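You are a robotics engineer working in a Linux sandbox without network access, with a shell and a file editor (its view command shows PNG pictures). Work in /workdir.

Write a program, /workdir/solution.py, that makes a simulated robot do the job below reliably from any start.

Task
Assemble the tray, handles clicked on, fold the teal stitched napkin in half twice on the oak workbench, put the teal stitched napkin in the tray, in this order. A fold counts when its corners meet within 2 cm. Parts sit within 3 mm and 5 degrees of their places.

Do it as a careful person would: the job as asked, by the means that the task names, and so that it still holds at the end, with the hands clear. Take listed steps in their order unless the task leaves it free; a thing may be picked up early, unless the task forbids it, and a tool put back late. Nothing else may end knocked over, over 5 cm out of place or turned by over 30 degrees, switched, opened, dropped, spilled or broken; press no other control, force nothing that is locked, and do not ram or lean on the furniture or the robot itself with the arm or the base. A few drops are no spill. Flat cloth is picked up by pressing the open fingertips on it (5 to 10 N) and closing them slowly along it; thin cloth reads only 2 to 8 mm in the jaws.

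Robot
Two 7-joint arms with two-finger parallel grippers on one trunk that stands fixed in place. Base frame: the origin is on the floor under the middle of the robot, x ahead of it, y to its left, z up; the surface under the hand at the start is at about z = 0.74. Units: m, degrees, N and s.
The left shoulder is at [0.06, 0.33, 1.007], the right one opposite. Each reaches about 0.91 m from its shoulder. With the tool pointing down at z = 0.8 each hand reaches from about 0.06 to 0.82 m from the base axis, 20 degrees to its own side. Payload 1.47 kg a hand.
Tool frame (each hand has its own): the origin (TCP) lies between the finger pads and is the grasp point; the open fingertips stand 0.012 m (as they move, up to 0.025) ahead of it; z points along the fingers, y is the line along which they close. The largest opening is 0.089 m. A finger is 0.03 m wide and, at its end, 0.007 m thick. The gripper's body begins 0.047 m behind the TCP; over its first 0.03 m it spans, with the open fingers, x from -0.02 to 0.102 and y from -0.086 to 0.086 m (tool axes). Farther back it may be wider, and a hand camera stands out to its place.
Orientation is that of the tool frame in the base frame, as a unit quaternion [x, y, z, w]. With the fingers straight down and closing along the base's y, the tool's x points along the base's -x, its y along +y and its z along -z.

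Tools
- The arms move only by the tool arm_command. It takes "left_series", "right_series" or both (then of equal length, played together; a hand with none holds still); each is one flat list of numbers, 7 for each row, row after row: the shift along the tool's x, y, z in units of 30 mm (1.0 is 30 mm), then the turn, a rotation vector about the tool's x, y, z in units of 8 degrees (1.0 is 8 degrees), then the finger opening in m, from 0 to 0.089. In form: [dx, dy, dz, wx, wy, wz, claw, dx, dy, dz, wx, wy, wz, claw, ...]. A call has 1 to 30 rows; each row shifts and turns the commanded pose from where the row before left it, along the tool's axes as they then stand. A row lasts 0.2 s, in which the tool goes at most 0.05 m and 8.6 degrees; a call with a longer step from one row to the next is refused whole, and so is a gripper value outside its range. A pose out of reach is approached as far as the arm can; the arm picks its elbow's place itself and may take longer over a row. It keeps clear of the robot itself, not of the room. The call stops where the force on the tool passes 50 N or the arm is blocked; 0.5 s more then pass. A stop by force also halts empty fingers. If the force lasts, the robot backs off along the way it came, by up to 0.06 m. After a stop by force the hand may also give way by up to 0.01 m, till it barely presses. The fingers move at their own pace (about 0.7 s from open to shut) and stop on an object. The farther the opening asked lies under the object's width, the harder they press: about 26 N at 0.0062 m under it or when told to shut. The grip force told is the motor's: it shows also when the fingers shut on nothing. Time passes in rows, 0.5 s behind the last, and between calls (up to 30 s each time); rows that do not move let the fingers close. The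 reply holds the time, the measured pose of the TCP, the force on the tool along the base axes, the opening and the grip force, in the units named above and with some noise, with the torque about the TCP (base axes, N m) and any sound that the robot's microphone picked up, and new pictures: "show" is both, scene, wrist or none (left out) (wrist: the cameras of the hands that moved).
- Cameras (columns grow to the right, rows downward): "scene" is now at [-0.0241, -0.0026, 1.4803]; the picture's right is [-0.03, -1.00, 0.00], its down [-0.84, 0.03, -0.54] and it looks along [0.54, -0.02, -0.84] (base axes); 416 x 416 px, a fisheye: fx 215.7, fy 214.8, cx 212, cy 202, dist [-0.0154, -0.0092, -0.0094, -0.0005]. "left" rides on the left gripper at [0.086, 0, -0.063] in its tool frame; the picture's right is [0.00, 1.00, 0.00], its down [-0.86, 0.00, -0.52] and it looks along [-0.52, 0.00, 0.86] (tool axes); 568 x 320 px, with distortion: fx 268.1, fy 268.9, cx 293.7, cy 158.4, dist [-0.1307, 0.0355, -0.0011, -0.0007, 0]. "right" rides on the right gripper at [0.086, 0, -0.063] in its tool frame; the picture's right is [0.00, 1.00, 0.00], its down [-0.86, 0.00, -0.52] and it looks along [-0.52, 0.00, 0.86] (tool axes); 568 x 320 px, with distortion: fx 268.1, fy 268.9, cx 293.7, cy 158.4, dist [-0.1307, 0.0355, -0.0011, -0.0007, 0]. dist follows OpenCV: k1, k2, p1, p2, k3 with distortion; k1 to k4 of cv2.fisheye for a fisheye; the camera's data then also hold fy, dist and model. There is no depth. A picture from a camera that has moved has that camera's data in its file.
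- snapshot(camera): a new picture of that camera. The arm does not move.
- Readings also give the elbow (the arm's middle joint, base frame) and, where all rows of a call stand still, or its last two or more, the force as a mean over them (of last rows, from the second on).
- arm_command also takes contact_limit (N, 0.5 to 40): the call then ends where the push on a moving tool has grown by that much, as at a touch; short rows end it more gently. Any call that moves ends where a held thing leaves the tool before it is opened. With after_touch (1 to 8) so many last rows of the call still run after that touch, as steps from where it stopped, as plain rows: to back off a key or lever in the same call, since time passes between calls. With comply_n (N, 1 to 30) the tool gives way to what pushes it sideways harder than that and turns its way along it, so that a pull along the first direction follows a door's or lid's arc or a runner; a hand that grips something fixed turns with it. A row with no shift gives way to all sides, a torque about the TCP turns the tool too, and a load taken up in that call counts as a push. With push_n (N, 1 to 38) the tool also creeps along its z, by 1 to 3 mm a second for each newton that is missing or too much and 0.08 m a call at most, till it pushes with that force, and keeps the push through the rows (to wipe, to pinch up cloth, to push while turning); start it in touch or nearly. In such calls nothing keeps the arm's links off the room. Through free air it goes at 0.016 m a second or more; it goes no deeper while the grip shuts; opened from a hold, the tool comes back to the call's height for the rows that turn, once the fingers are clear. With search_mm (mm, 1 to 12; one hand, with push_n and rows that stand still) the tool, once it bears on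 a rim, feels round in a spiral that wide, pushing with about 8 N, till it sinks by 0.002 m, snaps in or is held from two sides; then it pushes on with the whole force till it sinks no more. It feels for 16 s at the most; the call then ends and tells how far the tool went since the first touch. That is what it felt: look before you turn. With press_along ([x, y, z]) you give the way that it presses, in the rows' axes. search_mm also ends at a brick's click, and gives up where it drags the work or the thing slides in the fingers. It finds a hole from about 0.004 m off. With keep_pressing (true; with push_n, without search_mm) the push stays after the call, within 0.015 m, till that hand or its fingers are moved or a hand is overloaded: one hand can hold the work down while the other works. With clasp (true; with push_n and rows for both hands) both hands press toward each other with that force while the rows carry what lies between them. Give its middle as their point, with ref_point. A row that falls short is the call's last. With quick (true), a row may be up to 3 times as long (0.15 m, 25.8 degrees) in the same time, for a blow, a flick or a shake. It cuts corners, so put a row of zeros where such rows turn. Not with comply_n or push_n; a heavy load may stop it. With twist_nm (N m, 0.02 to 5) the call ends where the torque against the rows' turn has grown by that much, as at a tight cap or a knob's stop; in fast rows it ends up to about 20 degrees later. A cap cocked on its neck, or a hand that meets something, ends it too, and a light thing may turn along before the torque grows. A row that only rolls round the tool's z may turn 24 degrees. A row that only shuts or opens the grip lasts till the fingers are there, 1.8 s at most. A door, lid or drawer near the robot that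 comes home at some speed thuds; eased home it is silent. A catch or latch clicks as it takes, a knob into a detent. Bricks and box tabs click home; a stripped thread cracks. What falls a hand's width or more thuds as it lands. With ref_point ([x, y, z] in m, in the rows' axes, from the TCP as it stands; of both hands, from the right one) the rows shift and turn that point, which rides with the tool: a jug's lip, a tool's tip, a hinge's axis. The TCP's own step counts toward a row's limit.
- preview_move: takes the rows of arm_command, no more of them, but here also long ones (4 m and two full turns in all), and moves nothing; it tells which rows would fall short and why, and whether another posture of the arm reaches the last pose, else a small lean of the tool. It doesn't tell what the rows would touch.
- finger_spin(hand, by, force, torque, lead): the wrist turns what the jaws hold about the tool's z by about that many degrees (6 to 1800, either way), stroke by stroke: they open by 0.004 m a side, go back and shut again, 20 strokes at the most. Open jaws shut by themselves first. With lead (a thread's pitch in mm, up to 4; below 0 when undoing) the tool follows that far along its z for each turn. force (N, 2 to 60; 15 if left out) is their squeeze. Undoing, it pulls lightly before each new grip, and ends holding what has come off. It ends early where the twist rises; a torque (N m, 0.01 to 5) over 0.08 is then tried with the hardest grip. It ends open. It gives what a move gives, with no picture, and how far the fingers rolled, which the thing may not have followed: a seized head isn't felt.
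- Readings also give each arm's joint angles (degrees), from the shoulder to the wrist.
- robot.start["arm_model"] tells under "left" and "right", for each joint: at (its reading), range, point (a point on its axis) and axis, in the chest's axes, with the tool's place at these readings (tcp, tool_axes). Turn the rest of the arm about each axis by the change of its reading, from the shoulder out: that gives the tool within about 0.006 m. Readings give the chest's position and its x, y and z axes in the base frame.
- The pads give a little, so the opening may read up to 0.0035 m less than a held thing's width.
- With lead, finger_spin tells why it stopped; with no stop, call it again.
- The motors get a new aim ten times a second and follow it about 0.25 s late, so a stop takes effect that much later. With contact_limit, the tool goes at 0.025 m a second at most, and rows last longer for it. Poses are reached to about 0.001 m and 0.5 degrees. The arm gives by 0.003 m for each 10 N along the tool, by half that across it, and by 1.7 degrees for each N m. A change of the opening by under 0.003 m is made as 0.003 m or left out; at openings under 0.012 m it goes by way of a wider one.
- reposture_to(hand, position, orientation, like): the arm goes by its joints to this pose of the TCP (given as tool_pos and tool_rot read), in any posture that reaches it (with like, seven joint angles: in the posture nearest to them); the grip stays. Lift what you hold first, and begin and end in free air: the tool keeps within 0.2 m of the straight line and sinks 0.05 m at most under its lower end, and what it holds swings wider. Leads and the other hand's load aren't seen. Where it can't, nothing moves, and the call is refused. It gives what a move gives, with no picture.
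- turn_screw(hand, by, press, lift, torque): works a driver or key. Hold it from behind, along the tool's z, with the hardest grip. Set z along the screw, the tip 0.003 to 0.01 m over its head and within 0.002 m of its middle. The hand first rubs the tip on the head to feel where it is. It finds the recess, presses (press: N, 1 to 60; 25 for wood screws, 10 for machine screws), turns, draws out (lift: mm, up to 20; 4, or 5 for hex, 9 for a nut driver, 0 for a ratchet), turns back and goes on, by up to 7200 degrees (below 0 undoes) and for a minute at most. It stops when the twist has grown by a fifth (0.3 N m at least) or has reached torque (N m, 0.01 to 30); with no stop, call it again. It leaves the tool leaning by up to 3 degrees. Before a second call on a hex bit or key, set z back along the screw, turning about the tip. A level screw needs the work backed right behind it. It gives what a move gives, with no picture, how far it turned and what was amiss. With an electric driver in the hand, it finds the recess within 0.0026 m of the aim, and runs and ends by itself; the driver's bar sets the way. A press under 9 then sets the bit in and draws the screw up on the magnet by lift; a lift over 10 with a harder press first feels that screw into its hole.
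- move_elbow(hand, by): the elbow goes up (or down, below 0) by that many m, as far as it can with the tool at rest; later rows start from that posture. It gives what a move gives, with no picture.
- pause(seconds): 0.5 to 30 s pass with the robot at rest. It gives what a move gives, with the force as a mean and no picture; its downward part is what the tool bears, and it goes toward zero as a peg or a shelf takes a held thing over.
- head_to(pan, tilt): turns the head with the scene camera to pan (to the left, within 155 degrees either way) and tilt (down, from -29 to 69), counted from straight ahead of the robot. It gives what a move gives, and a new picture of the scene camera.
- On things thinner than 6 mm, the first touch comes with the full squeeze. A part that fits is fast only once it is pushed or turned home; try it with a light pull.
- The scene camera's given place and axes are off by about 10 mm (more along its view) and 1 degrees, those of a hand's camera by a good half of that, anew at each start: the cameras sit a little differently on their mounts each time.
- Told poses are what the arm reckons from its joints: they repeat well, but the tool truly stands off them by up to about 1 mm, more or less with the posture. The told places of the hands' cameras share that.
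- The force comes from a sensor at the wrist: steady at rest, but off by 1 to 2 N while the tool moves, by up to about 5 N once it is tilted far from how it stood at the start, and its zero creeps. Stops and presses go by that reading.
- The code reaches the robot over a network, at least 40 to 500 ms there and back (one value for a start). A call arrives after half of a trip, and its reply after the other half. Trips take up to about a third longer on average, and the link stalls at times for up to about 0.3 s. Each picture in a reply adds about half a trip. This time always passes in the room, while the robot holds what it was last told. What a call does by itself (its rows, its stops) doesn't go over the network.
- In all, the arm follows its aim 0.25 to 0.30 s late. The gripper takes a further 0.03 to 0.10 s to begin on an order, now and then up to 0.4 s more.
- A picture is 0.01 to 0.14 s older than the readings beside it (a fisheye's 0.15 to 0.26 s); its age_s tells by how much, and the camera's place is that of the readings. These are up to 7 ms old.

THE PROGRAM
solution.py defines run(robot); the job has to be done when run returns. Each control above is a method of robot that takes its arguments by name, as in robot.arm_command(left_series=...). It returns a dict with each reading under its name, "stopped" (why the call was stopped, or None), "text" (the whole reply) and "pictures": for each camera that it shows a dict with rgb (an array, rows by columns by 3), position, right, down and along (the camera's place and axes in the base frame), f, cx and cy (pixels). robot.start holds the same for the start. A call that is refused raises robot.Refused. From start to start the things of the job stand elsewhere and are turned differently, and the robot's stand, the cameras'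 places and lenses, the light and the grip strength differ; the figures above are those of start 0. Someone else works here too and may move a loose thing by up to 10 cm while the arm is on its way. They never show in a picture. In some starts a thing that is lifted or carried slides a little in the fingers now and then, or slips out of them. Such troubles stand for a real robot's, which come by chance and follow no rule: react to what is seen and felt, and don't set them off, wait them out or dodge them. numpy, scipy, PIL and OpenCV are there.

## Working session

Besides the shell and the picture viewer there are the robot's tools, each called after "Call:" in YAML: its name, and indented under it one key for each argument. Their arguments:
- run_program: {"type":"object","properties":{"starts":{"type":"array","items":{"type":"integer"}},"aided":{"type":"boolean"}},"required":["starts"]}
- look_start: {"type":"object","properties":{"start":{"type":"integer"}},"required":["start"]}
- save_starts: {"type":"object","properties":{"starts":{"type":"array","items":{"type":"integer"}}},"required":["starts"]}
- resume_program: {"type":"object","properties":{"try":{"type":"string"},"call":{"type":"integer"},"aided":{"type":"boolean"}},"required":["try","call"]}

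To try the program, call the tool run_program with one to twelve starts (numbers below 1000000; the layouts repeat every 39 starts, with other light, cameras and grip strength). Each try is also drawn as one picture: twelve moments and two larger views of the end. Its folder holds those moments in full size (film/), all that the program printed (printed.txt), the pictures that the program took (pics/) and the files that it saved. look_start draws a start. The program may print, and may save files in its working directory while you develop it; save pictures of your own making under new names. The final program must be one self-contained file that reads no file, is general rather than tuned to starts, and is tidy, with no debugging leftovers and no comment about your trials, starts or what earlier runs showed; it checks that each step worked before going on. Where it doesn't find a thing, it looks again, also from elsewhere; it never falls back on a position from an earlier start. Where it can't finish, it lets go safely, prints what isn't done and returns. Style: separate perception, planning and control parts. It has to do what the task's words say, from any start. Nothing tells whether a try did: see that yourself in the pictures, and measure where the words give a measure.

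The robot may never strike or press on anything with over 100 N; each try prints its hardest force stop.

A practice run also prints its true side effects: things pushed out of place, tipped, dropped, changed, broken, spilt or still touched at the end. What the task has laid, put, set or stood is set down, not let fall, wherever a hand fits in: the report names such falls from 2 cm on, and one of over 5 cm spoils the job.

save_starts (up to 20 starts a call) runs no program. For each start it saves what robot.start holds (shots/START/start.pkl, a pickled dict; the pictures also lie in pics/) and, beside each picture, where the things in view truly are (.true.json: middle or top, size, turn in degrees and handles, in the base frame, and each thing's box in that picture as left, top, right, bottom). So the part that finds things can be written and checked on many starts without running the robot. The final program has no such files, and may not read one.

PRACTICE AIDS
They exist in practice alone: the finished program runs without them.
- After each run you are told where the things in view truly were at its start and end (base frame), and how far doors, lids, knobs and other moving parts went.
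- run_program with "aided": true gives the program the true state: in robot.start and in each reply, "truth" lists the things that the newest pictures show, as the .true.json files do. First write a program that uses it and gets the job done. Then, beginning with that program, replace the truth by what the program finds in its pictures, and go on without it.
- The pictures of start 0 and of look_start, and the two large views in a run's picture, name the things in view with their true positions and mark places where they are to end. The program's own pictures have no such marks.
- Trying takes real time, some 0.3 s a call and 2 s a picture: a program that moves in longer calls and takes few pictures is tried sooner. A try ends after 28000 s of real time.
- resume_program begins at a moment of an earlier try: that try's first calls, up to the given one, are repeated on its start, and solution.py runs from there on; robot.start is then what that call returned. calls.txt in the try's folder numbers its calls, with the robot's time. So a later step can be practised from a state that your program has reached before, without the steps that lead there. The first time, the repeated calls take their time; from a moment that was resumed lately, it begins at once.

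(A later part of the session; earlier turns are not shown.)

```bash
cd /workdir && cat dev/devtools.py dev/x_r.py dev/build.sh dev/sq2.sh dev/brief.sh dev/ev.sh dev/lg.sh dev/dv.py
```

```text
# ---- development only ----
import sys, builtins, pickle, time, os, json, traceback, functools
_log=open('log.txt','w'); _S={'n':0,'t':0.0,'truth':[],'meta':{}}
def print(*a,**k):
    builtins.print(f"[{_S['n']} {_S['t']:.0f}]",*a,file=_log,flush=True,**k)
def truth(name): return [t for t in _S['truth'] if name in t['name']]
def mm(v): return np.round(np.asarray(v)*1000,1).tolist()
def fp(p): return None if p is None else f"{mm(p.p)} yaw {p.yaw:.1f} tilt {p.tilt:.1f}"
def mm6(p): return f"{mm(p.p)} {np.degrees(rotation_vector(p.R)).round(2).tolist()}"
def variant():
    import fcntl
    with open('/workdir/dev/queue.txt','r+') as f:
        fcntl.flock(f,fcntl.LOCK_EX); ls=f.read().split('\n'); f.seek(0); f.truncate(); f.write('\n'.join(ls[1:]))
    print('VARIANT',ls[0]); return eval('dict('+ls[0]+')')
_known=('stopped','text','clock','pictures','truth','chest position','chest axes','head pan, tilt','arm_model')
class Recorder:
    def __init__(s,robot):
        s.r=robot; s.Refused=robot.Refused; s.start=dict(robot.start)
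        if 'arm_model' not in s.start: s.start['arm_model']=pickle.load(open('/workdir/shots/0/start.pkl','rb'))['arm_model']
        _S['truth']=s.start.get('truth',[]); s.meta=open('meta.jsonl','w')
    def __getattr__(s,name):
        def f(**k):
            _S['n']+=1
            try: r=getattr(s.r,name)(**k)
            except s.Refused as e: print('REFUSED',name,e); raise
            _S['t']=r.get('clock',_S['t'])
            if r.get('pictures'): _S['truth']=r.get('truth',[])
            odd={q:v for q,v in r.items() if q not in _known and not q.startswith(('left_','right_')) and 'joints allow' not in q and q!='taken' and not q.startswith('stopped in')}
            opts={q:v for q,v in k.items() if not q.endswith('series') and q not in('press_along','like','orientation')}
            hands=[h for h in('left','right') if h+'_series' in k or k.get('hand')==h]
            if name!='snapshot': print('  .',name[:5],opts or '',*[f"{h[0]}{mm(r[h+'_tool_pos'])} F{r[h+'_force']} w{r[h+'_grip_width']*1000:.1f} J{np.round(r[h+'_joint angles']).astype(int).tolist()}".replace(', ',',') for h in hands],(r['stopped'] or '')[:90])
            if odd: print('ODD',odd,opts)
            s.meta.write(json.dumps(dict(n=_S['n'],name=name,t=_S['t'],w={h:r.get(h+'_grip_width') for h in('left','right')},truth=r.get('truth') if r.get('pictures') else None))+'\n'); s.meta.flush()
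            return r
        return f
def trace(owner,name,after=None,before=None):
    g=globals(); fn=g[name] if owner is None else getattr(owner,name)
    @functools.wraps(fn)
    def w(*a,**k):
        b=before and before(*a,**k)
        if b: print('>',name,b)
        t=time.process_time(); r=fn(*a,**k)
        if after:
            try: print('<',name,after(r,*a,**k),f'({time.process_time()-t:.1f}s)')
            except Exception: print('trace error',traceback.format_exc()[-300:])
        return r
    if owner is None: g[name]=w
    else: setattr(owner,name,w)
def near_truth(name,p):
    ts=truth(name)
    if not ts: return 'no truth'
    t=min(ts,key=lambda t:length(np.array(t['centre'])-p)); return f"err {mm(p-np.array(t['centre']))} true yaw {t['yaw']} tilt {t['tilt']}"
def keep_state(place,tag):
    pickle.dump(dict(kit=place.kit and (place.kit.pose.p,place.kit.pose.R,[(q.kind,q.pose.p,q.pose.R,q.fitted) for q in place.kit.parts]),lens={a:(l.error,l.bench_colour) for a,l in(('left',place.left.lens),('right',place.right.lens),('scene',place.head_lens))}),open(f'state_{tag}.pkl','wb'))
trace(None,'calibrate',lambda r,v,kit,d:f"{mm(v[0].lens.error[:3])} {np.degrees(v[0].lens.error[3:]).round(2)} share {r[1]:.2f} {near_truth('napkin tray',r[0](Z*0.010))} yaw {r[0].yaw:.2f}")
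trace(None,'fit_tray',lambda r,v,kit,*a,**k:f"share {r[1]:.2f} d {mm(r[0].p-kit.pose.p)} {r[0].yaw:.2f} {near_truth('napkin tray',r[0](Z*0.010))}")
trace(None,'fit_standing_side',lambda r,v,side,*a,**k:f"share {r[1]:.2f} {fp(r[0])} {near_truth(side.kind.split()[0],r[0](Z*(0.017 if 'plain' in side.kind else 0.021)))}")
trace(None,'find_side',lambda r,v,side,*a,**k:f"score {r[1]:.2f} {fp(r[0])} {near_truth(side.kind.split()[0],r[0](Z*(0.017 if 'plain' in side.kind else 0.021)))}")
trace(None,'find_handle',lambda r,*a,**k:r and f"{fp(r)} {near_truth('handle',r(Z*0.018))}")
_fh=fit_handle
def fit_handle(patches,guess,*doubt):
    r=_fh(patches,guess,*doubt)
    if sys._getframe(1).f_code.co_name!='<genexpr>': print('< fit_handle',f"cost {r[2]:.0f} share {r[1]:.2f} d {mm6(guess.inv()@r[0])} {near_truth('handle',r[0](Z*0.018))}")
    return r
trace(None,'plan_fitting',lambda r,reach,part,*a:r and f"{part.kind} tip {mm(r[0].tool(Z*0.0245))} lean {angle_between(r[0].tool.R[:,2],-Z):.0f} tilt {r[1].tilt:.0f} spare {reach.spare(r[1]@r[0].tool)*1000:.0f} roll {reach.roll(part.pose@r[0].tool):.0f} {reach.roll(r[1]@r[0].tool):.0f} goal {mm((r[1]@r[0].tool).p)}")
trace(None,'plan_loose_grasp',lambda r,reach,part,*a:r and f"{r[1]} w {mm(r[0].width)} op {mm(r[0].opening)} tip {mm(r[0].tool(Z*fingertip_depth(r[0].width)))} z {r[0].tool.R[:,2].round(2)} roll {reach.roll(part.pose@r[0].tool):.0f}")
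trace(None,'plan_drag',lambda r,*a:f"{mm(r[0].p)} {r[0].R[:,2].round(2)} {mm(r[1])}")
trace(None,'plan_spot',lambda r,*a:mm(r))
trace(TrayBuilder,'is_home',lambda r,s,p:f"{r} {p.kind} {fp((s.kit.pose@p.place).inv()@p.pose)}")
trace(TrayBuilder,'sound',lambda r,s,p:f"{mm(s.arm.pose.p[2]-_S['z0']-0.007)}",lambda s,p:_S.update(z0=(p@s.arm.grasp.tool).p[2]))
trace(TrayBuilder,'lower',lambda r,s,p,h:f"off {mm(s.arm.pose.p-h.p)}",lambda s,p,h:f"{mm(s.arm.pose.p-h.p)} rot {np.degrees(rotation_vector(s.arm.pose.R@h.R.T)).round(2)}")
trace(TrayBuilder,'slide_in',lambda r,s,w,k:f"{r} {w.round(1)}")
TrayBuilder.ATTEMPTS=4
trace(TrayBuilder,'survey',lambda r,s:keep_state(s.place,'survey'))
trace(TrayBuilder,'fit_sides',lambda r,s:keep_state(s.place,'sides'))
trace(TrayBuilder,'fit_handles',lambda r,s:keep_state(s.place,'handles'))
_run=run
def run(robot):
    try: (globals().get('experiment') or _run)(Recorder(robot))
    except Exception: print('CRASH',traceback.format_exc())
    print('END')
def imm(v): return np.round(np.asarray(v)*1000).astype(int).tolist()
def spread(C): return round(1000*max(np.linalg.norm(a-b) for a in C for b in C))
_N={'I':None,'ims':[]}
def corners(link):
    if not truth('teal'): link.call('snapshot',camera='scene')
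    ts=[t for t in link.readings.get('truth',[]) if 'teal' in t['name']]
    if not ts: link.call('snapshot',camera='scene'); ts=truth('teal')
    if not ts: return np.zeros((4,3))
    t=_N['t']=ts[0]; C=np.array(t['own_corners']); _N['top']=round((t['top_z']-0.74)*1000)
    if _N['I'] is None:
        o=np.argsort(-C[:,0]); fl,fr=sorted(o[:2],key=lambda i:-C[i,1]); nl,nr=sorted(o[2:],key=lambda i:-C[i,1]); _N['I']=[fl,nl,fr,nr]
    return C[_N['I']]
def _watch():
    F=NapkinFolder; pinch,drape,carry,f2,st=F.pinch,F.drape,F.carry,F.fold_second,F.stroke
    def state(s):
        C=corners(s.link); return f"{spread(C)} {imm(C-C[2:].mean(0))} z{_N['top']}"
    def pinch2(s,tools,*a,**k):
        C=corners(s.link); pinch(s,tools,*a,**k); A=next(iter(tools))
        if len(tools)==2: _N['p']=f"w {[mm(a.width) for a in tools]} aim {[mm((tools[a].p-(C[i]+C[i+1])/2)[0]) for a,i in zip(tools,(0,2))]}"
        else:
            _N['p']=f"w {mm(A.width)} aim {imm(tools[A].p-C[:2].mean(0))[:2]}"
    def drape2(s,arms,*a):
        drape(s,arms,*a); C=corners(s.link); print('RESULT1',[imm(C[i]-C[j])[:2] for i,j in((0,1),(2,3))],_N['p'])
    def f22(s,o): f2(s,o); print('S hem',_N['p'])
    def st2(s,o,*a): st(s,o,*a); print('RESULT2',state(s))
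    def carry2(s,a):
        r=carry(s,a); print('RESULT3',state(s),'at',imm(s.kit.pose.inv()(_N['t']['centre'])[:2]),_N['p'][:6]); return r
    F.pinch,F.drape,F.carry,F.fold_second,F.stroke=pinch2,drape2,carry2,f22,st2
    fo=find_outline; lb=F.is_left_behind; _N['k']=0
    def lb2(s,view,end):
        sh=cloth_share(view, end(np.mgrid[-0.045:-0.015:7j, 0.0:0.05:11j, 0:0:1j].reshape(3, -1).T)); C=corners(s.link); _N['k']+=1
        print('PINCH',f"{s.left.width*1000:.1f}/{sh:.2f}/{imm(C[:2,2].min()-0.74)}")
        return lb(view,end) or _N['k']<=F.DRY
    F.is_left_behind=lb2; F.DRY=0; wf=F.work_fingers
    def wf2(s,arms,ops,**k):
        wf(s,arms,ops,**k)
        if k.get('push_n')==10 and ops[-1]==0: print('PINCH',f"w{s.left.width*1000:.1f}")
    F.work_fingers=wf2
    def fo2(view,kit,*a):
        o=fo(view,kit,*a)
        if o and o.is_whole and view.opening>0.08:
            print('O',imm(o.frame.p[:2]),round(o.frame.yaw,1),imm(o.size),round(o.area/o.size.prod(),2))
            if o.size.min()<0.2:
                im=cv2.resize(view.from_above(view.rgb[...,1],o.frame.p+Y*0.05*(o.size.max()>0.2),0.09,MM)[0][::-1,::-1],(160,160),interpolation=cv2.INTER_AREA); _N['ims'].append(cv2.cvtColor(np.clip(im*230/np.percentile(im,95),0,255).astype(np.uint8),cv2.COLOR_GRAY2BGR))
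        return o
    globals()['find_outline']=fo2
def experiment(robot):
    _watch(); v=variant()
    for k,x in v.items(): setattr(NapkinFolder,k,x)
    place=Workplace(robot); sc=Scout(place); tb=TrayBuilder(place,sc); sc.find_handles=lambda:None; tb.survey(); keep_state(place,'survey'); place.overview(10,55)
    nf=NapkinFolder(place,sc)
    try:
        nf.fold(); nf.put_in_tray(); find_outline(place.look_at(place.right,place.kit.pose(Z*0.016),0.25),place.kit,0.756)
    finally:
        place.link.call('head_to',pan=-150,tilt=-29)
        for a in (place.left,place.right): a.move(Pose([0.25,0.6*np.sign(a.reach.shoulder[1]),1.0],tool_axes(60*np.sign(a.reach.shoulder[1]))))
        if _N['ims']: cv2.imwrite('seq1.png',np.hstack([cv2.resize(i,(120,120),interpolation=cv2.INTER_AREA) for i in _N['ims'][:-2][:9]+_N['ims'][-1:]]))
#!/bin/bash
# usage: build.sh            final build
#        build.sh dev [x.py] build with logging (and an experiment)
cd /workdir
if [ -z "$1" ]; then cat src/*.py > solution.py; else shift; cat src/*.py dev/devtools.py "$@" > solution.py; fi
cat src/*.py > dev/sol.py
python3 -m py_compile solution.py
#!/bin/bash
# one line per start: spreads after each stroke, last corner state, carry
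for d in runs/$1_start*; do python3 - $d <<'P'
import sys,re
d=sys.argv[1]; L=[re.sub(r'^\[[0-9 ]*\] ','',l.rstrip()).replace(', ',',') for l in open(d+'/log.txt')]
g=lambda k:[l[len(k):].strip() for l in L if l.startswith(k)]
r2=g('RESULT2'); r3=g('RESULT3')
print(d.split('start')[1],''.join(g('VARIANT'))[-26:],'|',' '.join(g('PINCH')),'|',' '.join(x.split()[0] for x in r2),r2[-1].split(' ',1)[1] if r2 else '','| C',r3[-1] if r3 else '',*[m[:90] for m in dict.fromkeys([m for m in g('Mishap:') if 'behind' not in m]+g('CRASH')+g('Stopped'))])
P
done
dev/sq.sh $1 ${2:-seq1} >/dev/null
#!/bin/bash
# brief.sh NNN : mishaps and sounds of all starts of a run
for d in /workdir/runs/$1_start*; do echo "== ${d##*/}: $(grep -E "Mishap|Stopped|ODD|CRASH|Error|find_side" $d/log.txt | sed "s/Mishap: //; s/ODD {'heard': //; s/{'push_n': //; s/[}']//g; s/ the fingers//" | cut -c1-90 | tr '\n' ' ')"; done
#!/bin/bash
# ev.sh run [width] [extra-regex] : events only
grep -v -E "^\[[0-9 ]*\]   \. ${3:+|$3}" /workdir/runs/$1/log.txt | sed 's/, /,/g; s/ ([0-9.]*s)$//; s/ true yaw/ ty/; s/ tilt/ t/g; s/fit_standing_side/side/; s/ share//' | cut -c1-${2:-130}
#!/bin/bash
# lg.sh run [from] [to] [width]
grep -v -E "joints allow a turn about the tool's z of\": \[[-0-9., ]*\]\}$|'taken': ''\}$" /workdir/runs/$1/log.txt | awk -v a=${2:-0} -v b=${3:-99999} '{n=substr($1,2)+0; if(substr($1,1,1)!="["||(n>=a&&n<=b)) print}' | sed 's/, /,/g; s/   \. arm_c / ./' | cut -c1-${4:-170}
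import sys,pickle,time,json,glob,os; sys.path.insert(0,'/workdir/dev')
from sol import *
np.set_printoptions(linewidth=200,suppress=True,precision=2)
def rect(view,pose,U,V,u0,u1,v0,v1,off=(0,0,0),k=8,gain=1.5,step=5):
    u=np.arange(u0,u1,1/k);v=np.arange(v1,v0,-1/k)
    P=(np.array(off)+u[None,:,None]*np.array(U)+v[:,None,None]*np.array(V))*MM
    m=view.project(pose(P)).astype(np.float32)
    im=np.clip(cv2.remap(view.rgb[:,:,::-1].copy(),m[...,0],m[...,1],cv2.INTER_CUBIC)*gain,0,255).astype(np.uint8)
    for a in range(-300,300,step):
        x=int(round((a-u0)*k));y=int(round((v1-a)*k))
        if 0<=x<im.shape[1]: im[::8,x]=(0,255,0); cv2.putText(im,str(a),(x+1,10),0,0.35,(0,255,255),1)
        if 0<=y<im.shape[0]: im[y,::8]=(0,255,0); cv2.putText(im,str(a),(1,y-1),0,0.35,(0,255,255),1)
    return im
def tile(ims,cols,out='dev/v.png'):
    H=max(i.shape[0] for i in ims);W=max(i.shape[1] for i in ims)
    ims=[cv2.copyMakeBorder(i,0,H-i.shape[0],0,W-i.shape[1],0) for i in ims]
    while len(ims)%cols: ims.append(ims[0]*0)
    cv2.imwrite(out,np.vstack([np.hstack(ims[r:r+cols]) for r in range(0,len(ims),cols)]))
def ld(f): return pickle.load(open(f,'rb'))
def things(s,name=None):
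    out=[]
    for cam in('scene','right','left'):
        for t in json.load(open(f'/workdir/shots/{s}/pics/000_{cam}.true.json'))['things']:
            t.pop('box',None)
            if t not in out: out.append(t)
    return [t for t in out if name is None or t['name']==name]
def bgr(V,g=1.2): return np.clip(V.rgb[:,:,::-1]*g,0,255).astype(np.uint8).copy()
def clearance(P,boxes,e=0.1): return min(b.distance(P).min() for b in boxes)
class Run:
    def __init__(s,name,tag='survey'):
        s.d=f'/workdir/runs/{name}'; s.meta={m['n']:m for m in map(json.loads,open(s.d+'/meta.jsonl'))}
        s.lens={c:Lens() for c in('left','right','scene')}; s.kit=None
        if tag and os.path.exists(f'{s.d}/state_{tag}.pkl'):
            st=ld(f'{s.d}/state_{tag}.pkl')
            for c,(e,b) in st['lens'].items(): s.lens[c].error=e; s.lens[c].bench_colour=b
            s.kit=Kit(Pose(*st['kit'][:2])); s.parts=st['kit'][2]
        files=sorted((int(os.path.basename(f)[:-4].split('_')[0]),os.path.basename(f)[:-4].split('_')[1]) for f in glob.glob(s.d+'/pics/*.png'))
        files=[f for f in files if f[0]>0]
        calls=[n for n,m in sorted(s.meta.items()) if m['name'] in('snapshot','head_to')]
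        s.files=dict(zip(calls,files[len(files)-len(calls):] if len(files)>len(calls) else files)); s.pics=[(n,f[1]) for n,f in s.files.items()]
    def view(s,n,cam=None):
        k,cam=s.files[n] if n else (0,cam); f=f'{s.d}/pics/{k:03d}_{cam}'
        p=json.load(open(f+'.json')); p['rgb']=cv2.imread(f+'.png')[:,:,::-1].copy()
        return View(p,s.lens[cam],None if cam=='scene' else ([0.0887]+[m['w'][cam] for k,m in s.meta.items() if k<=n and m['w'][cam] is not None])[-1])
    def truth(s,n,name): return [t for t in s.meta[n]['truth'] or [] if name in t['name']]
def zoom(V,centre,half=60,k=4,g=1.3):
    c=np.round(V.project(centre)).astype(int) if len(centre)==3 else np.array(centre); o=c-half
    im=cv2.warpAffine(bgr(V,g),np.float32([[k,0,-o[0]*k+(k-1)/2],[0,k,-o[1]*k+(k-1)/2]]),(2*half*k,2*half*k),flags=cv2.INTER_CUBIC)
    def draw(P,col=(0,255,0),line=False):
        q=np.round(((V.project(P)-o)*k+(k-1)/2)*8).astype(np.int32)
        if line: cv2.polylines(im,[q],False,col,1,cv2.LINE_AA,3)
        else:
            for a in q: cv2.circle(im,tuple(a.tolist()),8,col,-1,cv2.LINE_AA,3)
    return im,draw
def draw_handle(draw,H,col=(0,255,0)):
    draw(H(BAIL_LINE),col,True)
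    for i,j in itertools.combinations(range(8),2):
        if bin(i^j).count('1')==1: draw(H(CLIP_CORNERS[[i,j]]),col,True)
def recal(r):
    T=np.array(things(int(r.d.split('start')[1])%39,'tray')[0]['top'])
    for l in r.lens.values(): l.error=np.zeros(6)
    K=Kit(Pose(at_level(T,0.74)))
    p,_=calibrate([r.view(k) for k,c in r.pics if c=='right'][:3],K,(30,30,.25,5)); r.kit=Kit(p)
    calibrate([r.view(k) for k,c in r.pics if c=='left'][:2],r.kit,(.3,.3,.1,.1))
    return r
def tpose(t):
    h=t['size'][2]/2; P=Pose(t['centre'],turn(Z,t['yaw'])@turn(X,t['tilt'])); return P@Pose([0,0,-h])
def draw_edges(im,V,E,pose,solids=(),span=2.5):
    pts,nor,pix,n=E.match(V,pose,span,solids); e=edge_misfit(V,pose,(pts,nor,pix,n))
    keep=V.sees(pose(E.points+0.5*MM*E.outward),solids)
    for q in V.project(pose(E.points[keep])): cv2.circle(im,tuple(np.round(q).astype(int).tolist()),1,(0,0,255),-1)
    for q,a in zip(V.project(pose(pts)),e):
        cv2.circle(im,tuple(np.round(q).astype(int).tolist()),1,(0,255,0) if abs(a)<1 else (255,0,0),-1)
    return im
```

```bash
cd /workdir && cat src/40_plan.py && sed -n 1,200p src/20_camera.py
```

```text
# ======================================================================================
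# Planning: what an arm can reach, where it looks from, how it grips and which way it goes
# ======================================================================================
class Reach:
    """One arm's kinematics."""

    WRIST_BACK, WRIST_OFFSET, STRETCH = 0.247, 0.076, 0.6485

    def __init__(self, readings, hand):
        model = readings["arm_model"][hand]
        chest = Pose(readings["chest position"], np.array(readings["chest axes"]).T)
        self.points, self.axes = chest(model["point"]), unit(model["axis"]) @ chest.R.T
        self.shoulder, self.zero_angles = self.points[0], np.radians(model["at"])
        self.zero_tool = chest @ Pose(model["tcp"], np.array(model["tool_axes"]).T)
        self.limits = np.array(model["range"], float)

    def to_wrist(self, pose):
        return pose.p - self.WRIST_BACK * pose.R[:, 2] - self.shoulder

    def spare(self, pose):
        """How much farther the arm could stretch at this pose of the tool."""
        v = self.to_wrist(pose)
        along = v @ pose.R[:, 2]
        return self.STRETCH - np.hypot(along, np.sqrt(max(v @ v - along ** 2, 0.0)) - self.WRIST_OFFSET)

    def roll(self, pose):
        """The tool's turn away from facing straight out from the shoulder."""
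        return wrap(self._split(pose.R)[0] - heading(self.to_wrist(pose)))

    @staticmethod
    def _split(R):
        """Axes as (facing, lean): the upright tool's heading and the turn that leans it."""
        axis = np.array([R[1, 2], -R[0, 2], 0.0])
        lean = unit(axis) * np.arctan2(length(axis), -R[2, 2])
        return heading(rotation(lean).T @ R[:, 0]), lean

    def _forward(self, angles):
        frame, points, axes = Pose(), [], []
        for point, axis, angle in zip(self.points, self.axes, angles - self.zero_angles):
            points.append(frame(point))
            axes.append(frame.R @ axis)
            R = rotation(axis * angle)
            frame = frame @ Pose(point - R @ point, R)
        return frame @ self.zero_tool, np.array(points), np.array(axes)

    def angles(self, goal):
        """Joint angles for the pose with the elbow straight up, whatever the joints' limits."""
        angles = np.radians([heading(self.to_wrist(goal)), 20.0, 0.0, 110.0, 0.0, 50.0, -self.roll(goal)])
        for _ in range(40):
            tool, points, axes = self._forward(angles)
            error = np.r_[goal.p - tool.p, 0.3 * rotation_vector(goal.R @ tool.R.T)]
            if length(error) < 2 * MM:
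                break
            jacobian = np.r_[np.cross(axes, tool.p - points).T, 0.3 * axes.T] * [1, 1, 0, 1, 1, 1, 1]
            step = jacobian.T @ np.linalg.solve(jacobian @ jacobian.T + 1e-4 * np.eye(6), error)
            angles = angles + step * min(1.0, 0.3 / max(np.abs(step).max(), 1e-9))
        return np.degrees(angles)

    def nearly_allows(self, pose):
        return self.spare(pose) > 3 * MM and abs(self.roll(pose)) < 150

    def allows(self, pose):
        if not self.nearly_allows(pose):
            return False
        angles = self.angles(pose)
        return bool(np.all((angles > self.limits[:, 0] + 1) & (angles < self.limits[:, 1] - 1)) and abs(angles[6]) < 155)

    def between(self, a, b, step, count=1):
        """Poses from a (left out) to b; the wrist goes the way round that keeps it in range."""
        (facing, lean_a), (facing_b, lean_b) = self._split(a.R), self._split(b.R)
        swing = self.roll(b) - self.roll(a)
        swing += wrap(facing_b - facing - swing)
        angle = abs(swing) + np.degrees(length(lean_b - lean_a))
        count = int(max(count, np.ceil(length(b.p - a.p) / step), np.ceil(angle / 8.0)))
        return [Pose(a.p + t * (b.p - a.p), rotation(lean_a + t * (lean_b - lean_a)) @ tool_axes(facing + t * swing))
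                for t in np.arange(1, count + 1) / count]

    def leaned_in(self, pose, about, spare=0.012):
        """The pose, leaned about a point towards the shoulder as far as the reach needs."""
        axis = np.cross(Z, at_level(self.shoulder - about, 0.0))
        for degrees in range(0, 60, 4):
            leaned = pose.turned(axis, degrees, about)
            if self.spare(leaned) > spare:
                break
        return leaned


def plan_view(reach, outline, solids, target, distance, facing, slant=0.0, aside=0.0):
    """A pose from which the hand camera looks at the target; `slant` tips its view towards `facing`."""
    sight, axes = unit(CAMERA_SEAT.R[:, 2] + 0.12 * X), tool_axes(facing, slant + 25.0)
    for farther in np.arange(0.0, 0.2, 0.015):
        pose = Pose(target - axes @ (CAMERA_SEAT.p + sight * (distance + farther) + aside * Y), axes)
        pose = reach.leaned_in(pose, target)
        if keeps_clear(pose(outline), solids, 0.02):
            break
    return pose


def plan_route(reach, start, goal, outline, solids, margin=8 * MM):
    """Waypoints to the goal: straight if that is clear, else over what is in the way, as low as may be."""
    def clear(a, b):
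        return all(keeps_clear(pose(outline), solids, margin) for pose in [a] + reach.between(a, b, 0.015))

    if clear(start, goal):
        return [goal]
    for rise in np.arange(0.0, 0.16, 0.012):
        level = max(start.p[2], goal.p[2]) + rise
        up, over = (Pose(at_level(pose.p, level), pose.R) for pose in (start, goal))
        if clear(up, over):
            break
    return [up, over, goal]


class Grasp:
    """How a part is gripped: the tool's pose in its frame, the width between the jaws, and their opening before."""

    def __init__(self, tip, axes, width, opening):
        self.tool = Pose(tip - axes[:, 2] * fingertip_depth(width), axes)
        self.width, self.opening = width, opening

    def has_room(self, pose, solids):
        """Whether the gripper, open and shut, is clear of the solids with the part at this pose."""
        tool = pose @ self.tool
        return all(keeps_clear(tool(gripper_outline(opening)), solids, MM) for opening in (self.width, self.opening))

    def covers(self, points):
        """The share of these points of the part that lie between the pads."""
        local = self.tool.inv()(points)
        return np.mean((np.abs(local[:, 0]) < 14.5 * MM) & (local[:, 2] < fingertip_depth(self.width) - 0.7 * MM))


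def top_grasp(part, offset, facing=0.0, lean=0.0, low=None):
    """A grip across the part's thickness from over its top; `low` is the height of the fingertips on it."""
    low = low or (2.5 * MM if part.kind == "handle" else 12 * MM)
    tip = [offset, 0.0, low + 0.015 * abs(np.sin(np.radians(lean)))]
    return Grasp(tip, tool_axes(facing, lean), part.thickness, part.thickness + 0.02)


def plan_fitting(reach, part, place, solids):
    """A grasp with which the part can be taken as it stands and put in its place, and the pose to put it at."""
    if part.pose.tilt > (25 if part.kind == "handle" else 50):
        return None
    is_side = part.kind != "handle"
    offsets = (0.0, -0.02, 0.02, -0.04, 0.04, -0.06, 0.06) if is_side else (0.0,)
    lows = (12 * MM, 21 * MM) if is_side else (2.5 * MM, 7 * MM)
    options = []
    for offset, facing, lean, low in itertools.product(offsets, (0, 180), range(-16, 49, 8), lows):
        grasp = top_grasp(part, offset, facing, lean, low)
        pick = part.pose @ grasp.tool
        if not (reach.nearly_allows(pick) and reach.nearly_allows(pick.raised(0.05))):
            continue
        for goal, tilt in itertools.product((place, place.reversed()), (0, -3, 3, -5, 5) if part.kind == "plain side" else (0,)):
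            goal = goal.turned(goal.R[:, 0], tilt)
            put = goal @ grasp.tool
            if reach.nearly_allows(put) and reach.nearly_allows(put.raised(0.06)):
                stretch = max(0.02 - min(reach.spare(pick), reach.spare(put)), 0.0)
                cost = (abs(offset) / 0.02 + abs(lean) / 16 + abs(tilt) / 2 + 3 * (low > lows[0]) + stretch / 0.008
                        + (reach.roll(pick) / 90) ** 2 + (reach.roll(put) / 90) ** 2)
                options.append((cost, grasp, goal))
    for _, grasp, goal in sorted(options, key=lambda option: option[0])[:150]:
        if all(grasp.has_room(pose, solids) and reach.allows(pose @ grasp.tool) for pose in (part.pose, goal)):
            return grasp, goal
    return None


def holds(part):
    """Pairs of faces by which a part can be gripped: their middle, half extent, direction and distance (mm)."""
    if part.kind == "handle":
        return [(7 * Z, (0, 4.5, 6.5), X, 44), (17.7 * Z, (9, 0.3, 0), Z, 35.5), (7 * Z, (9, 0, 6), Y, 10)]
    return ([(17 * Z + x * X, (9, 2.5, 0), Z, 34) for x in (0, -72, 72)]
            + [(z * Z + x * X, (9, 0, 7), Y, 6) for x in (0, -45, 45) for z in (8, 26)])


def can_be_passed_on(part, closing, axes, centre):
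    """Whether a grip leaves the other hand room to take the part from over its top."""
    if part.kind == "handle":
        return closing is X and axes[2, 0] < 0 and -0.12 < axes[2, 2] < 0.45
    return closing is Z and abs(axes[0, 2]) < 0.3 and centre @ axes[:, 0] > -1


def plan_loose_grasp(reach, part, solids):
    """The best grasp on a part that lies anyhow and whether it can be handed over from it, or None."""
    down, options = -part.pose.R[2], []
    grid = np.array(list(itertools.product((-1, -0.33, 0.33, 1), repeat=3)))
    for (centre, extent, closing, width), spin, skew, way in itertools.product(
            holds(part), (0, -12, 12, -25, 25, -38, 38), (0, -6, 6), (-1, 1)):
        if abs(closing @ down) > 0.7:
            continue
        approach = turn(closing, spin) @ unit(down - (down @ closing) * closing)
        axes = np.c_[np.cross(way * closing, approach), way * closing, approach] @ turn(X, skew)
        tool = part.pose @ Grasp(centre * MM, axes, width * MM, None).tool
        if not (reach.allows(tool) and reach.spare(tool.raised(0.04)) > 8 * MM):
            continue
        passable = can_be_passed_on(part, closing, axes, centre)
        faces = [(centre + side * closing * width / 2 + grid * extent) * MM for side in (-1, 1)]
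        for depth, aside, slack in itertools.product(np.arange(-3.0, 8.0, 1.2), (0, -5, 5, -10, 10, -15, 15), (20, 9)):
            grasp = Grasp((centre + axes @ [aside, 0.0, depth]) * MM, axes, width * MM, (width + slack) * MM)
            covered = min(grasp.covers(face) for face in faces)
            cost = (abs(spin) / 15 + abs(skew) / 5 + abs(aside) / 8 + (20 - slack) / 8 + depth / 10 + 5 * (1 - covered)
                    + 3 * abs(closing @ down) + abs(centre[0]) / 50 + 5 * (not passable))
            if covered > 0.3:
                options.append((cost, grasp, passable))
    for _, grasp, passable in sorted(options, key=lambda option: option[0]):
        if grasp.has_room(part.pose, solids):
            return grasp, passable
    return None


def plan_drag(reach, part, kit):
    """Where shut fingertips press on a part that can't be gripped, and the shift that gives it more room."""
    points, uprights = part.pose(part.outline), kit.uprights(part)
    steps = [floor for floor in kit.floors() if floor.high[2] > points[:, 2].min() + 3 * MM
             and floor.distance(at_level(points.mean(0), floor.high[2])) > 0.02]

    def room(shift):
        return min(box.distance(points + shift).min() for box in uprights + steps)

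    def worth(shift):
        far = length((part.middle + shift - reach.shoulder)[:2])
        return min(room(shift), 0.035) - 0.3 * max(far - 0.66, 0.33 - far, 0.0) - 0.1 * length(shift)

    shifts = [direction(way) * distance for way in range(0, 360, 20) for distance in (0.02, 0.04, 0.07, 0.11)]
    shifts = [shift for shift in shifts
              if all(room(shift * t) > min(room(0.0) - MM, 2 * MM) for t in np.linspace(0.1, 1.0, 10))]
    spots = [(0, 7), (0, 14), (-12, 7), (12, 7)] if part.kind == "handle" else [(0, 17), (-50, 17), (50, 17)]
    for shift, (x, z), turned in itertools.product(sorted(shifts, key=worth, reverse=True)[:6], spots, (0, -45, 45, -90, 90)):
        spot = part.pose([x * MM, 0.0, z * MM])
        spot[2] = points[length((points - spot)[:, :2]) < 9 * MM, 2].max()
        tool = Pose(spot + Z * fingertip_depth(0.0), tool_axes(heading(spot - reach.shoulder) + turned))
        tool = reach.leaned_in(tool, spot)
        if all(reach.allows(pose) and keeps_clear(pose(gripper_outline(0.0)), uprights, 2 * MM)
               for pose in (tool, tool.shifted(shift / 2), tool.shifted(shift))):
            return tool, shift
    raise Mishap(f"there is no room to get at a {part.kind}")


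def plan_handover(part, grasp, spot):
    """Where the right hand holds the part out, and the left hand's grasp on it there."""
    held = Pose(spot + Z * 0.06, turn(X, -0.55 * angle_between(-grasp.tool.R[:, 2], Z)))
    held = max((held, held.reversed()), key=lambda pose: (pose @ grasp.tool).p[2] - pose(part.centre)[2])
    if part.kind == "handle":
        return held, top_grasp(part, 0.0, 0 if held.R[0, 0] > 0 else 180, low=4 * MM)
    away = -np.sign(grasp.tool.R[0, 0])
    offset = grasp.tool(Z * 0.024)[0] + away * 0.07
    return held, top_grasp(part, offset, 0 if away > 0 else 180, low=14 * MM)


def plan_spot(bench, kit, part):
    """A free place on the bench that both hands reach with ease."""
    points, room = bench
    needed = 0.07 if part.kind == "handle" else 0.125
    for other in kit.parts:
        if other is not part:
            room = np.minimum(room, length((points - other.middle)[:, :2]) - (0.02 if other.kind == "handle" else 0.1))
    cost = length((points[:, :2] - [0.42, -0.06]) * [1.5, 1.0]) + 10 * np.maximum(needed - room, 0.0)
    return at_level(points[np.argmin(cost)], kit.level)


# ======================================================================================
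# Perception: cameras and general fitting
# ======================================================================================
class Lens:
    """What is learnt about one camera: how it sits on its mount and how it renders the bench."""

    def __init__(self):
        self.error = np.zeros(6)
        self.bench_colour = None


class View:
    """One picture, with the mapping between its pixels and the base frame."""

    def __init__(self, picture, lens, opening=None):
        self.lens, self.data, self.opening = lens, picture, opening
        u, _, vt = np.linalg.svd(np.array([picture["right"], picture["down"], picture["along"]]).T)
        self.told = Pose(picture["position"], u @ vt)
        self.tool = self.told @ CAMERA_SEAT.inv()
        self.fingers = [] if opening is None else finger_boxes(self.tool, opening)
        self.rgb = picture["rgb"].astype(np.float32)
        self.height, self.width = self.rgb.shape[:2]
        self.wood = cv2.GaussianBlur(self.rgb @ np.float32([0.5, 0.5, 0.0]), (0, 0), 0.6)
        self.logs = np.log(cv2.GaussianBlur(self.rgb, (0, 0), 0.7) + 3.0)
        if lens.bench_colour is None:
            self.learn_bench_colour()

    def learn_bench_colour(self):
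        """The bench is the commonest warm colour on the level where it stands."""
        grid = np.mgrid[0.3:0.95:0.01, -0.8:0.6:0.01].reshape(2, -1).T
        pixels = self.project(np.c_[grid, np.full(len(grid), BENCH_LEVEL)])
        column, row = pixels[self.inside(pixels)].astype(int).T
        colours = self.logs[row, column]
        colours = colours[colours[:, 1] > np.percentile(colours[:, 1], 30)]
        tints = np.diff(colours, axis=1)
        support = (length(tints[:, None] - tints[None, ::5]) < 0.05).sum(1) * (tints.sum(1) < -0.15)
        self.lens.bench_colour = np.median(colours[length(tints - tints[np.argmax(support)]) < 0.05], axis=0)

    def colours(self):
        """Redness, blueness and brightness of each pixel, as log ratios to the bench's."""
        red, green, blue = np.moveaxis(self.logs - self.lens.bench_colour, -1, 0)
        return red - green, blue - green, green

    def pose(self, error=None):
        return self.told.nudged(self.lens.error if error is None else error)

    @property
    def eye(self):
        return self.pose().p

    def _to_pixels(self, q):
        d = self.data
        k = d["dist"]
        depth = np.maximum(q[..., 2], 1e-3)
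        x, y = q[..., 0] / depth, q[..., 1] / depth
        r2 = x * x + y * y
        if d["model"] == "fisheye":
            r = np.sqrt(r2) + 1e-12
            t = np.arctan(r)
            scale = t * (1 + k[0] * t ** 2 + k[1] * t ** 4 + k[2] * t ** 6 + k[3] * t ** 8) / r
            u, v = x * scale, y * scale
        else:
            bounded = np.minimum(r2, 3.0)
            scale = 1 + bounded * (k[0] + bounded * (k[1] + bounded * k[4]))
            u = x * scale + 2 * k[2] * x * y + k[3] * (r2 + 2 * x * x)
            v = y * scale + k[2] * (r2 + 2 * y * y) + 2 * k[3] * x * y
        return np.stack([u * d["f"] + d["cx"], v * d["fy"] + d["cy"]], -1)

    def project(self, points, error=None):
        return self._to_pixels(self.pose(error).inv()(points))

    def rays(self, pixels):
        """Directions (base frame) in which the camera sees these pixels."""
        pixels = np.asarray(pixels, float)
        q = np.zeros(pixels.shape[:-1] + (3,)) + Z
        for _ in range(20):
            q[..., :2] += (pixels - self._to_pixels(q)) / self.data["f"]
        return unit(q @ self.pose().R.T)

    def on_level(self, pixels, z):
        rays = self.rays(pixels)
        return self.eye + rays * ((z - self.eye[2]) / np.minimum(rays[..., 2], -1e-3))[..., None]

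    def pixels_per_metre(self, point):
        return self.data["f"] / max(self.pose().inv()(point)[2], 0.02)

    def inside(self, pixels, border=2):
        return ((pixels[..., 0] > border) & (pixels[..., 0] < self.width - 1 - border)
                & (pixels[..., 1] > border) & (pixels[..., 1] < self.height - 1 - border))

    def sees(self, points, solids=()):
        return self.inside(self.project(points), 4) & ~hidden_by([*solids, *self.fingers], self.eye, points)

    def silhouette(self, box):
        mask, points = np.zeros((self.height, self.width), np.uint8), box.skin(0.05)
        pixels = self.project(points[self.pose().inv()(points)[:, 2] > 0.01])
        if len(pixels):
            cv2.fillConvexPoly(mask, cv2.convexHull(np.round(pixels).astype(np.int32)), 1)
        return mask

    def from_above(self, image, centre, half, step, blank=0.0):
        """The image as it would look from straight above: rows along x, columns along y."""
        ticks = np.arange(-half, half + step / 2, step)
        points = centre + ticks[:, None, None] * X + ticks[None, :, None] * Y
        pixels = self.project(points).astype(np.float32)
        flat = cv2.remap(image.astype(np.float32), pixels[..., 0], pixels[..., 1], cv2.INTER_LINEAR)
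        return np.where(self.sees(points), flat, np.float32(blank)), points


def sample(image, pixels):
    return map_coordinates(image, [pixels[..., 1], pixels[..., 0]], order=1, mode="nearest")


def ramp(values, zero, one):
    return np.clip((values - zero) / (one - zero), 0.0, 1.0)


def grown(mask, pixels):
    return cv2.dilate(mask.astype(np.uint8), np.ones((2 * pixels + 1,) * 2)) > 0


def softened(residuals, scale):
    """Residuals whose squares grow slowly beyond `scale`, so that false matches count little."""
    return np.sign(residuals) * scale * np.sqrt(np.log1p((residuals / scale) ** 2))


class Edges:
    """Points on a thing's edges, with each edge's direction and the way off its bright face."""

    def __init__(self, segments, spacing=4 * MM):
        points, along, outward = [], [], []
        for a, b, out in segments:
            a, b = np.array(a) * MM, np.array(b) * MM
            count = max(3, int(round(length(b - a) / spacing)) + 1)
            points += list(np.linspace(a, b, count))
            along += [unit(b - a)] * count
            outward += [out] * count
        self.points, self.along, self.outward = (np.array(v, float) for v in (points, along, outward))

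    def match(self, view, pose, span, solids=()):
        """Look across each visible edge for the step down in brightness.

        Gives the matched model points, the picture's normals there, the pixels found and
        how many points were looked for.
        """
        keep = view.sees(pose(self.points + 0.5 * MM * self.outward), solids)
        world = pose(self.points[keep])
        pixels = view.project(world)
        tangent = view.project(world + 1e-4 * self.along[keep] @ pose.R.T) - pixels
        normal = unit(np.c_[-tangent[:, 1], tangent[:, 0]])
        away = view.project(world + 1e-4 * self.outward[keep] @ pose.R.T) - pixels
        normal *= np.sign((away * normal).sum(1))[:, None]
        offsets = np.arange(-span - 1.0, span + 1.01, 0.25)
        line = pixels[:, None] + offsets[None, :, None] * normal[:, None]
        beside = np.c_[normal[:, 1], -normal[:, 0]][:, None]
        profile = sum(sample(view.wood, line + k * beside) for k in (-1, 0, 1)) / 3
        drop, offsets = profile[:, :-6] - profile[:, 6:], offsets[3:-3]
        best = np.clip(np.argmax(drop * np.exp(-0.35 * (offsets / span) ** 2), axis=1), 1, len(offsets) - 2)
        rows = np.arange(len(best))
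        a, b, c = drop[rows, best - 1], drop[rows, best], drop[rows, best + 1]
        found = offsets[best] + 0.25 * np.clip(0.5 * (a - c) / np.minimum(a - 2 * b + c, -1e-6), -1, 1)
        good = (b > 3.0) & (np.abs(found) < span)
        return self.points[keep][good], normal[good], (pixels + found[:, None] * normal)[good], len(rows)

    def fit(self, views, guess, doubt, solids=lambda pose: (), spans=(9, 5, 2.5, 2)):
        """The pose near the guess whose edges fit the views, and the share of edges that are found.

        `doubt` tells how far off the guess may be, along and about its own axes.
        """
        scale, x = np.r_[np.array(doubt[:3]) * MM, np.radians(doubt[3:])], np.zeros(6)
        for span in spans:
            pose = guess.nudged(x * scale)
            matches = [self.match(view, pose, span, solids(pose)) for view in views]

            def misfit(x):
                return np.concatenate([edge_misfit(view, guess.nudged(x * scale), match)
                                       for view, match in zip(views, matches)])
            x = least_squares(lambda x: np.r_[softened(misfit(x), span / 4) / 0.5, x], x, max_nfev=8).x
        return guess.nudged(x * scale), (np.abs(misfit(x)) < 1.0).sum() / max(sum(m[3] for m in matches), 20)

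    def fit_near(self, views, guess, doubt, solids, radius, spacing=6 * MM):
        """The best fit from starts all round the guess, the nearest first, up to one that leaves no doubt."""
        ticks = np.arange(-(radius // spacing), radius // spacing + 1) * spacing
        best = guess, 0.0
        for x, y in sorted(itertools.product(ticks, ticks), key=length):
            best = max(best, self.fit(views, guess @ Pose([x, y, 0.0]), doubt, solids), key=lambda fit: fit[1])
            if best[1] > 0.78:
                break
        return best


def edge_misfit(view, pose, match, error=None):
    points, normal, pixels, _ = match
    return ((view.project(pose(points), error) - pixels) * normal).sum(1)


def placed(points, positions, axes):
    """Model points as they lie under each of many poses."""
```

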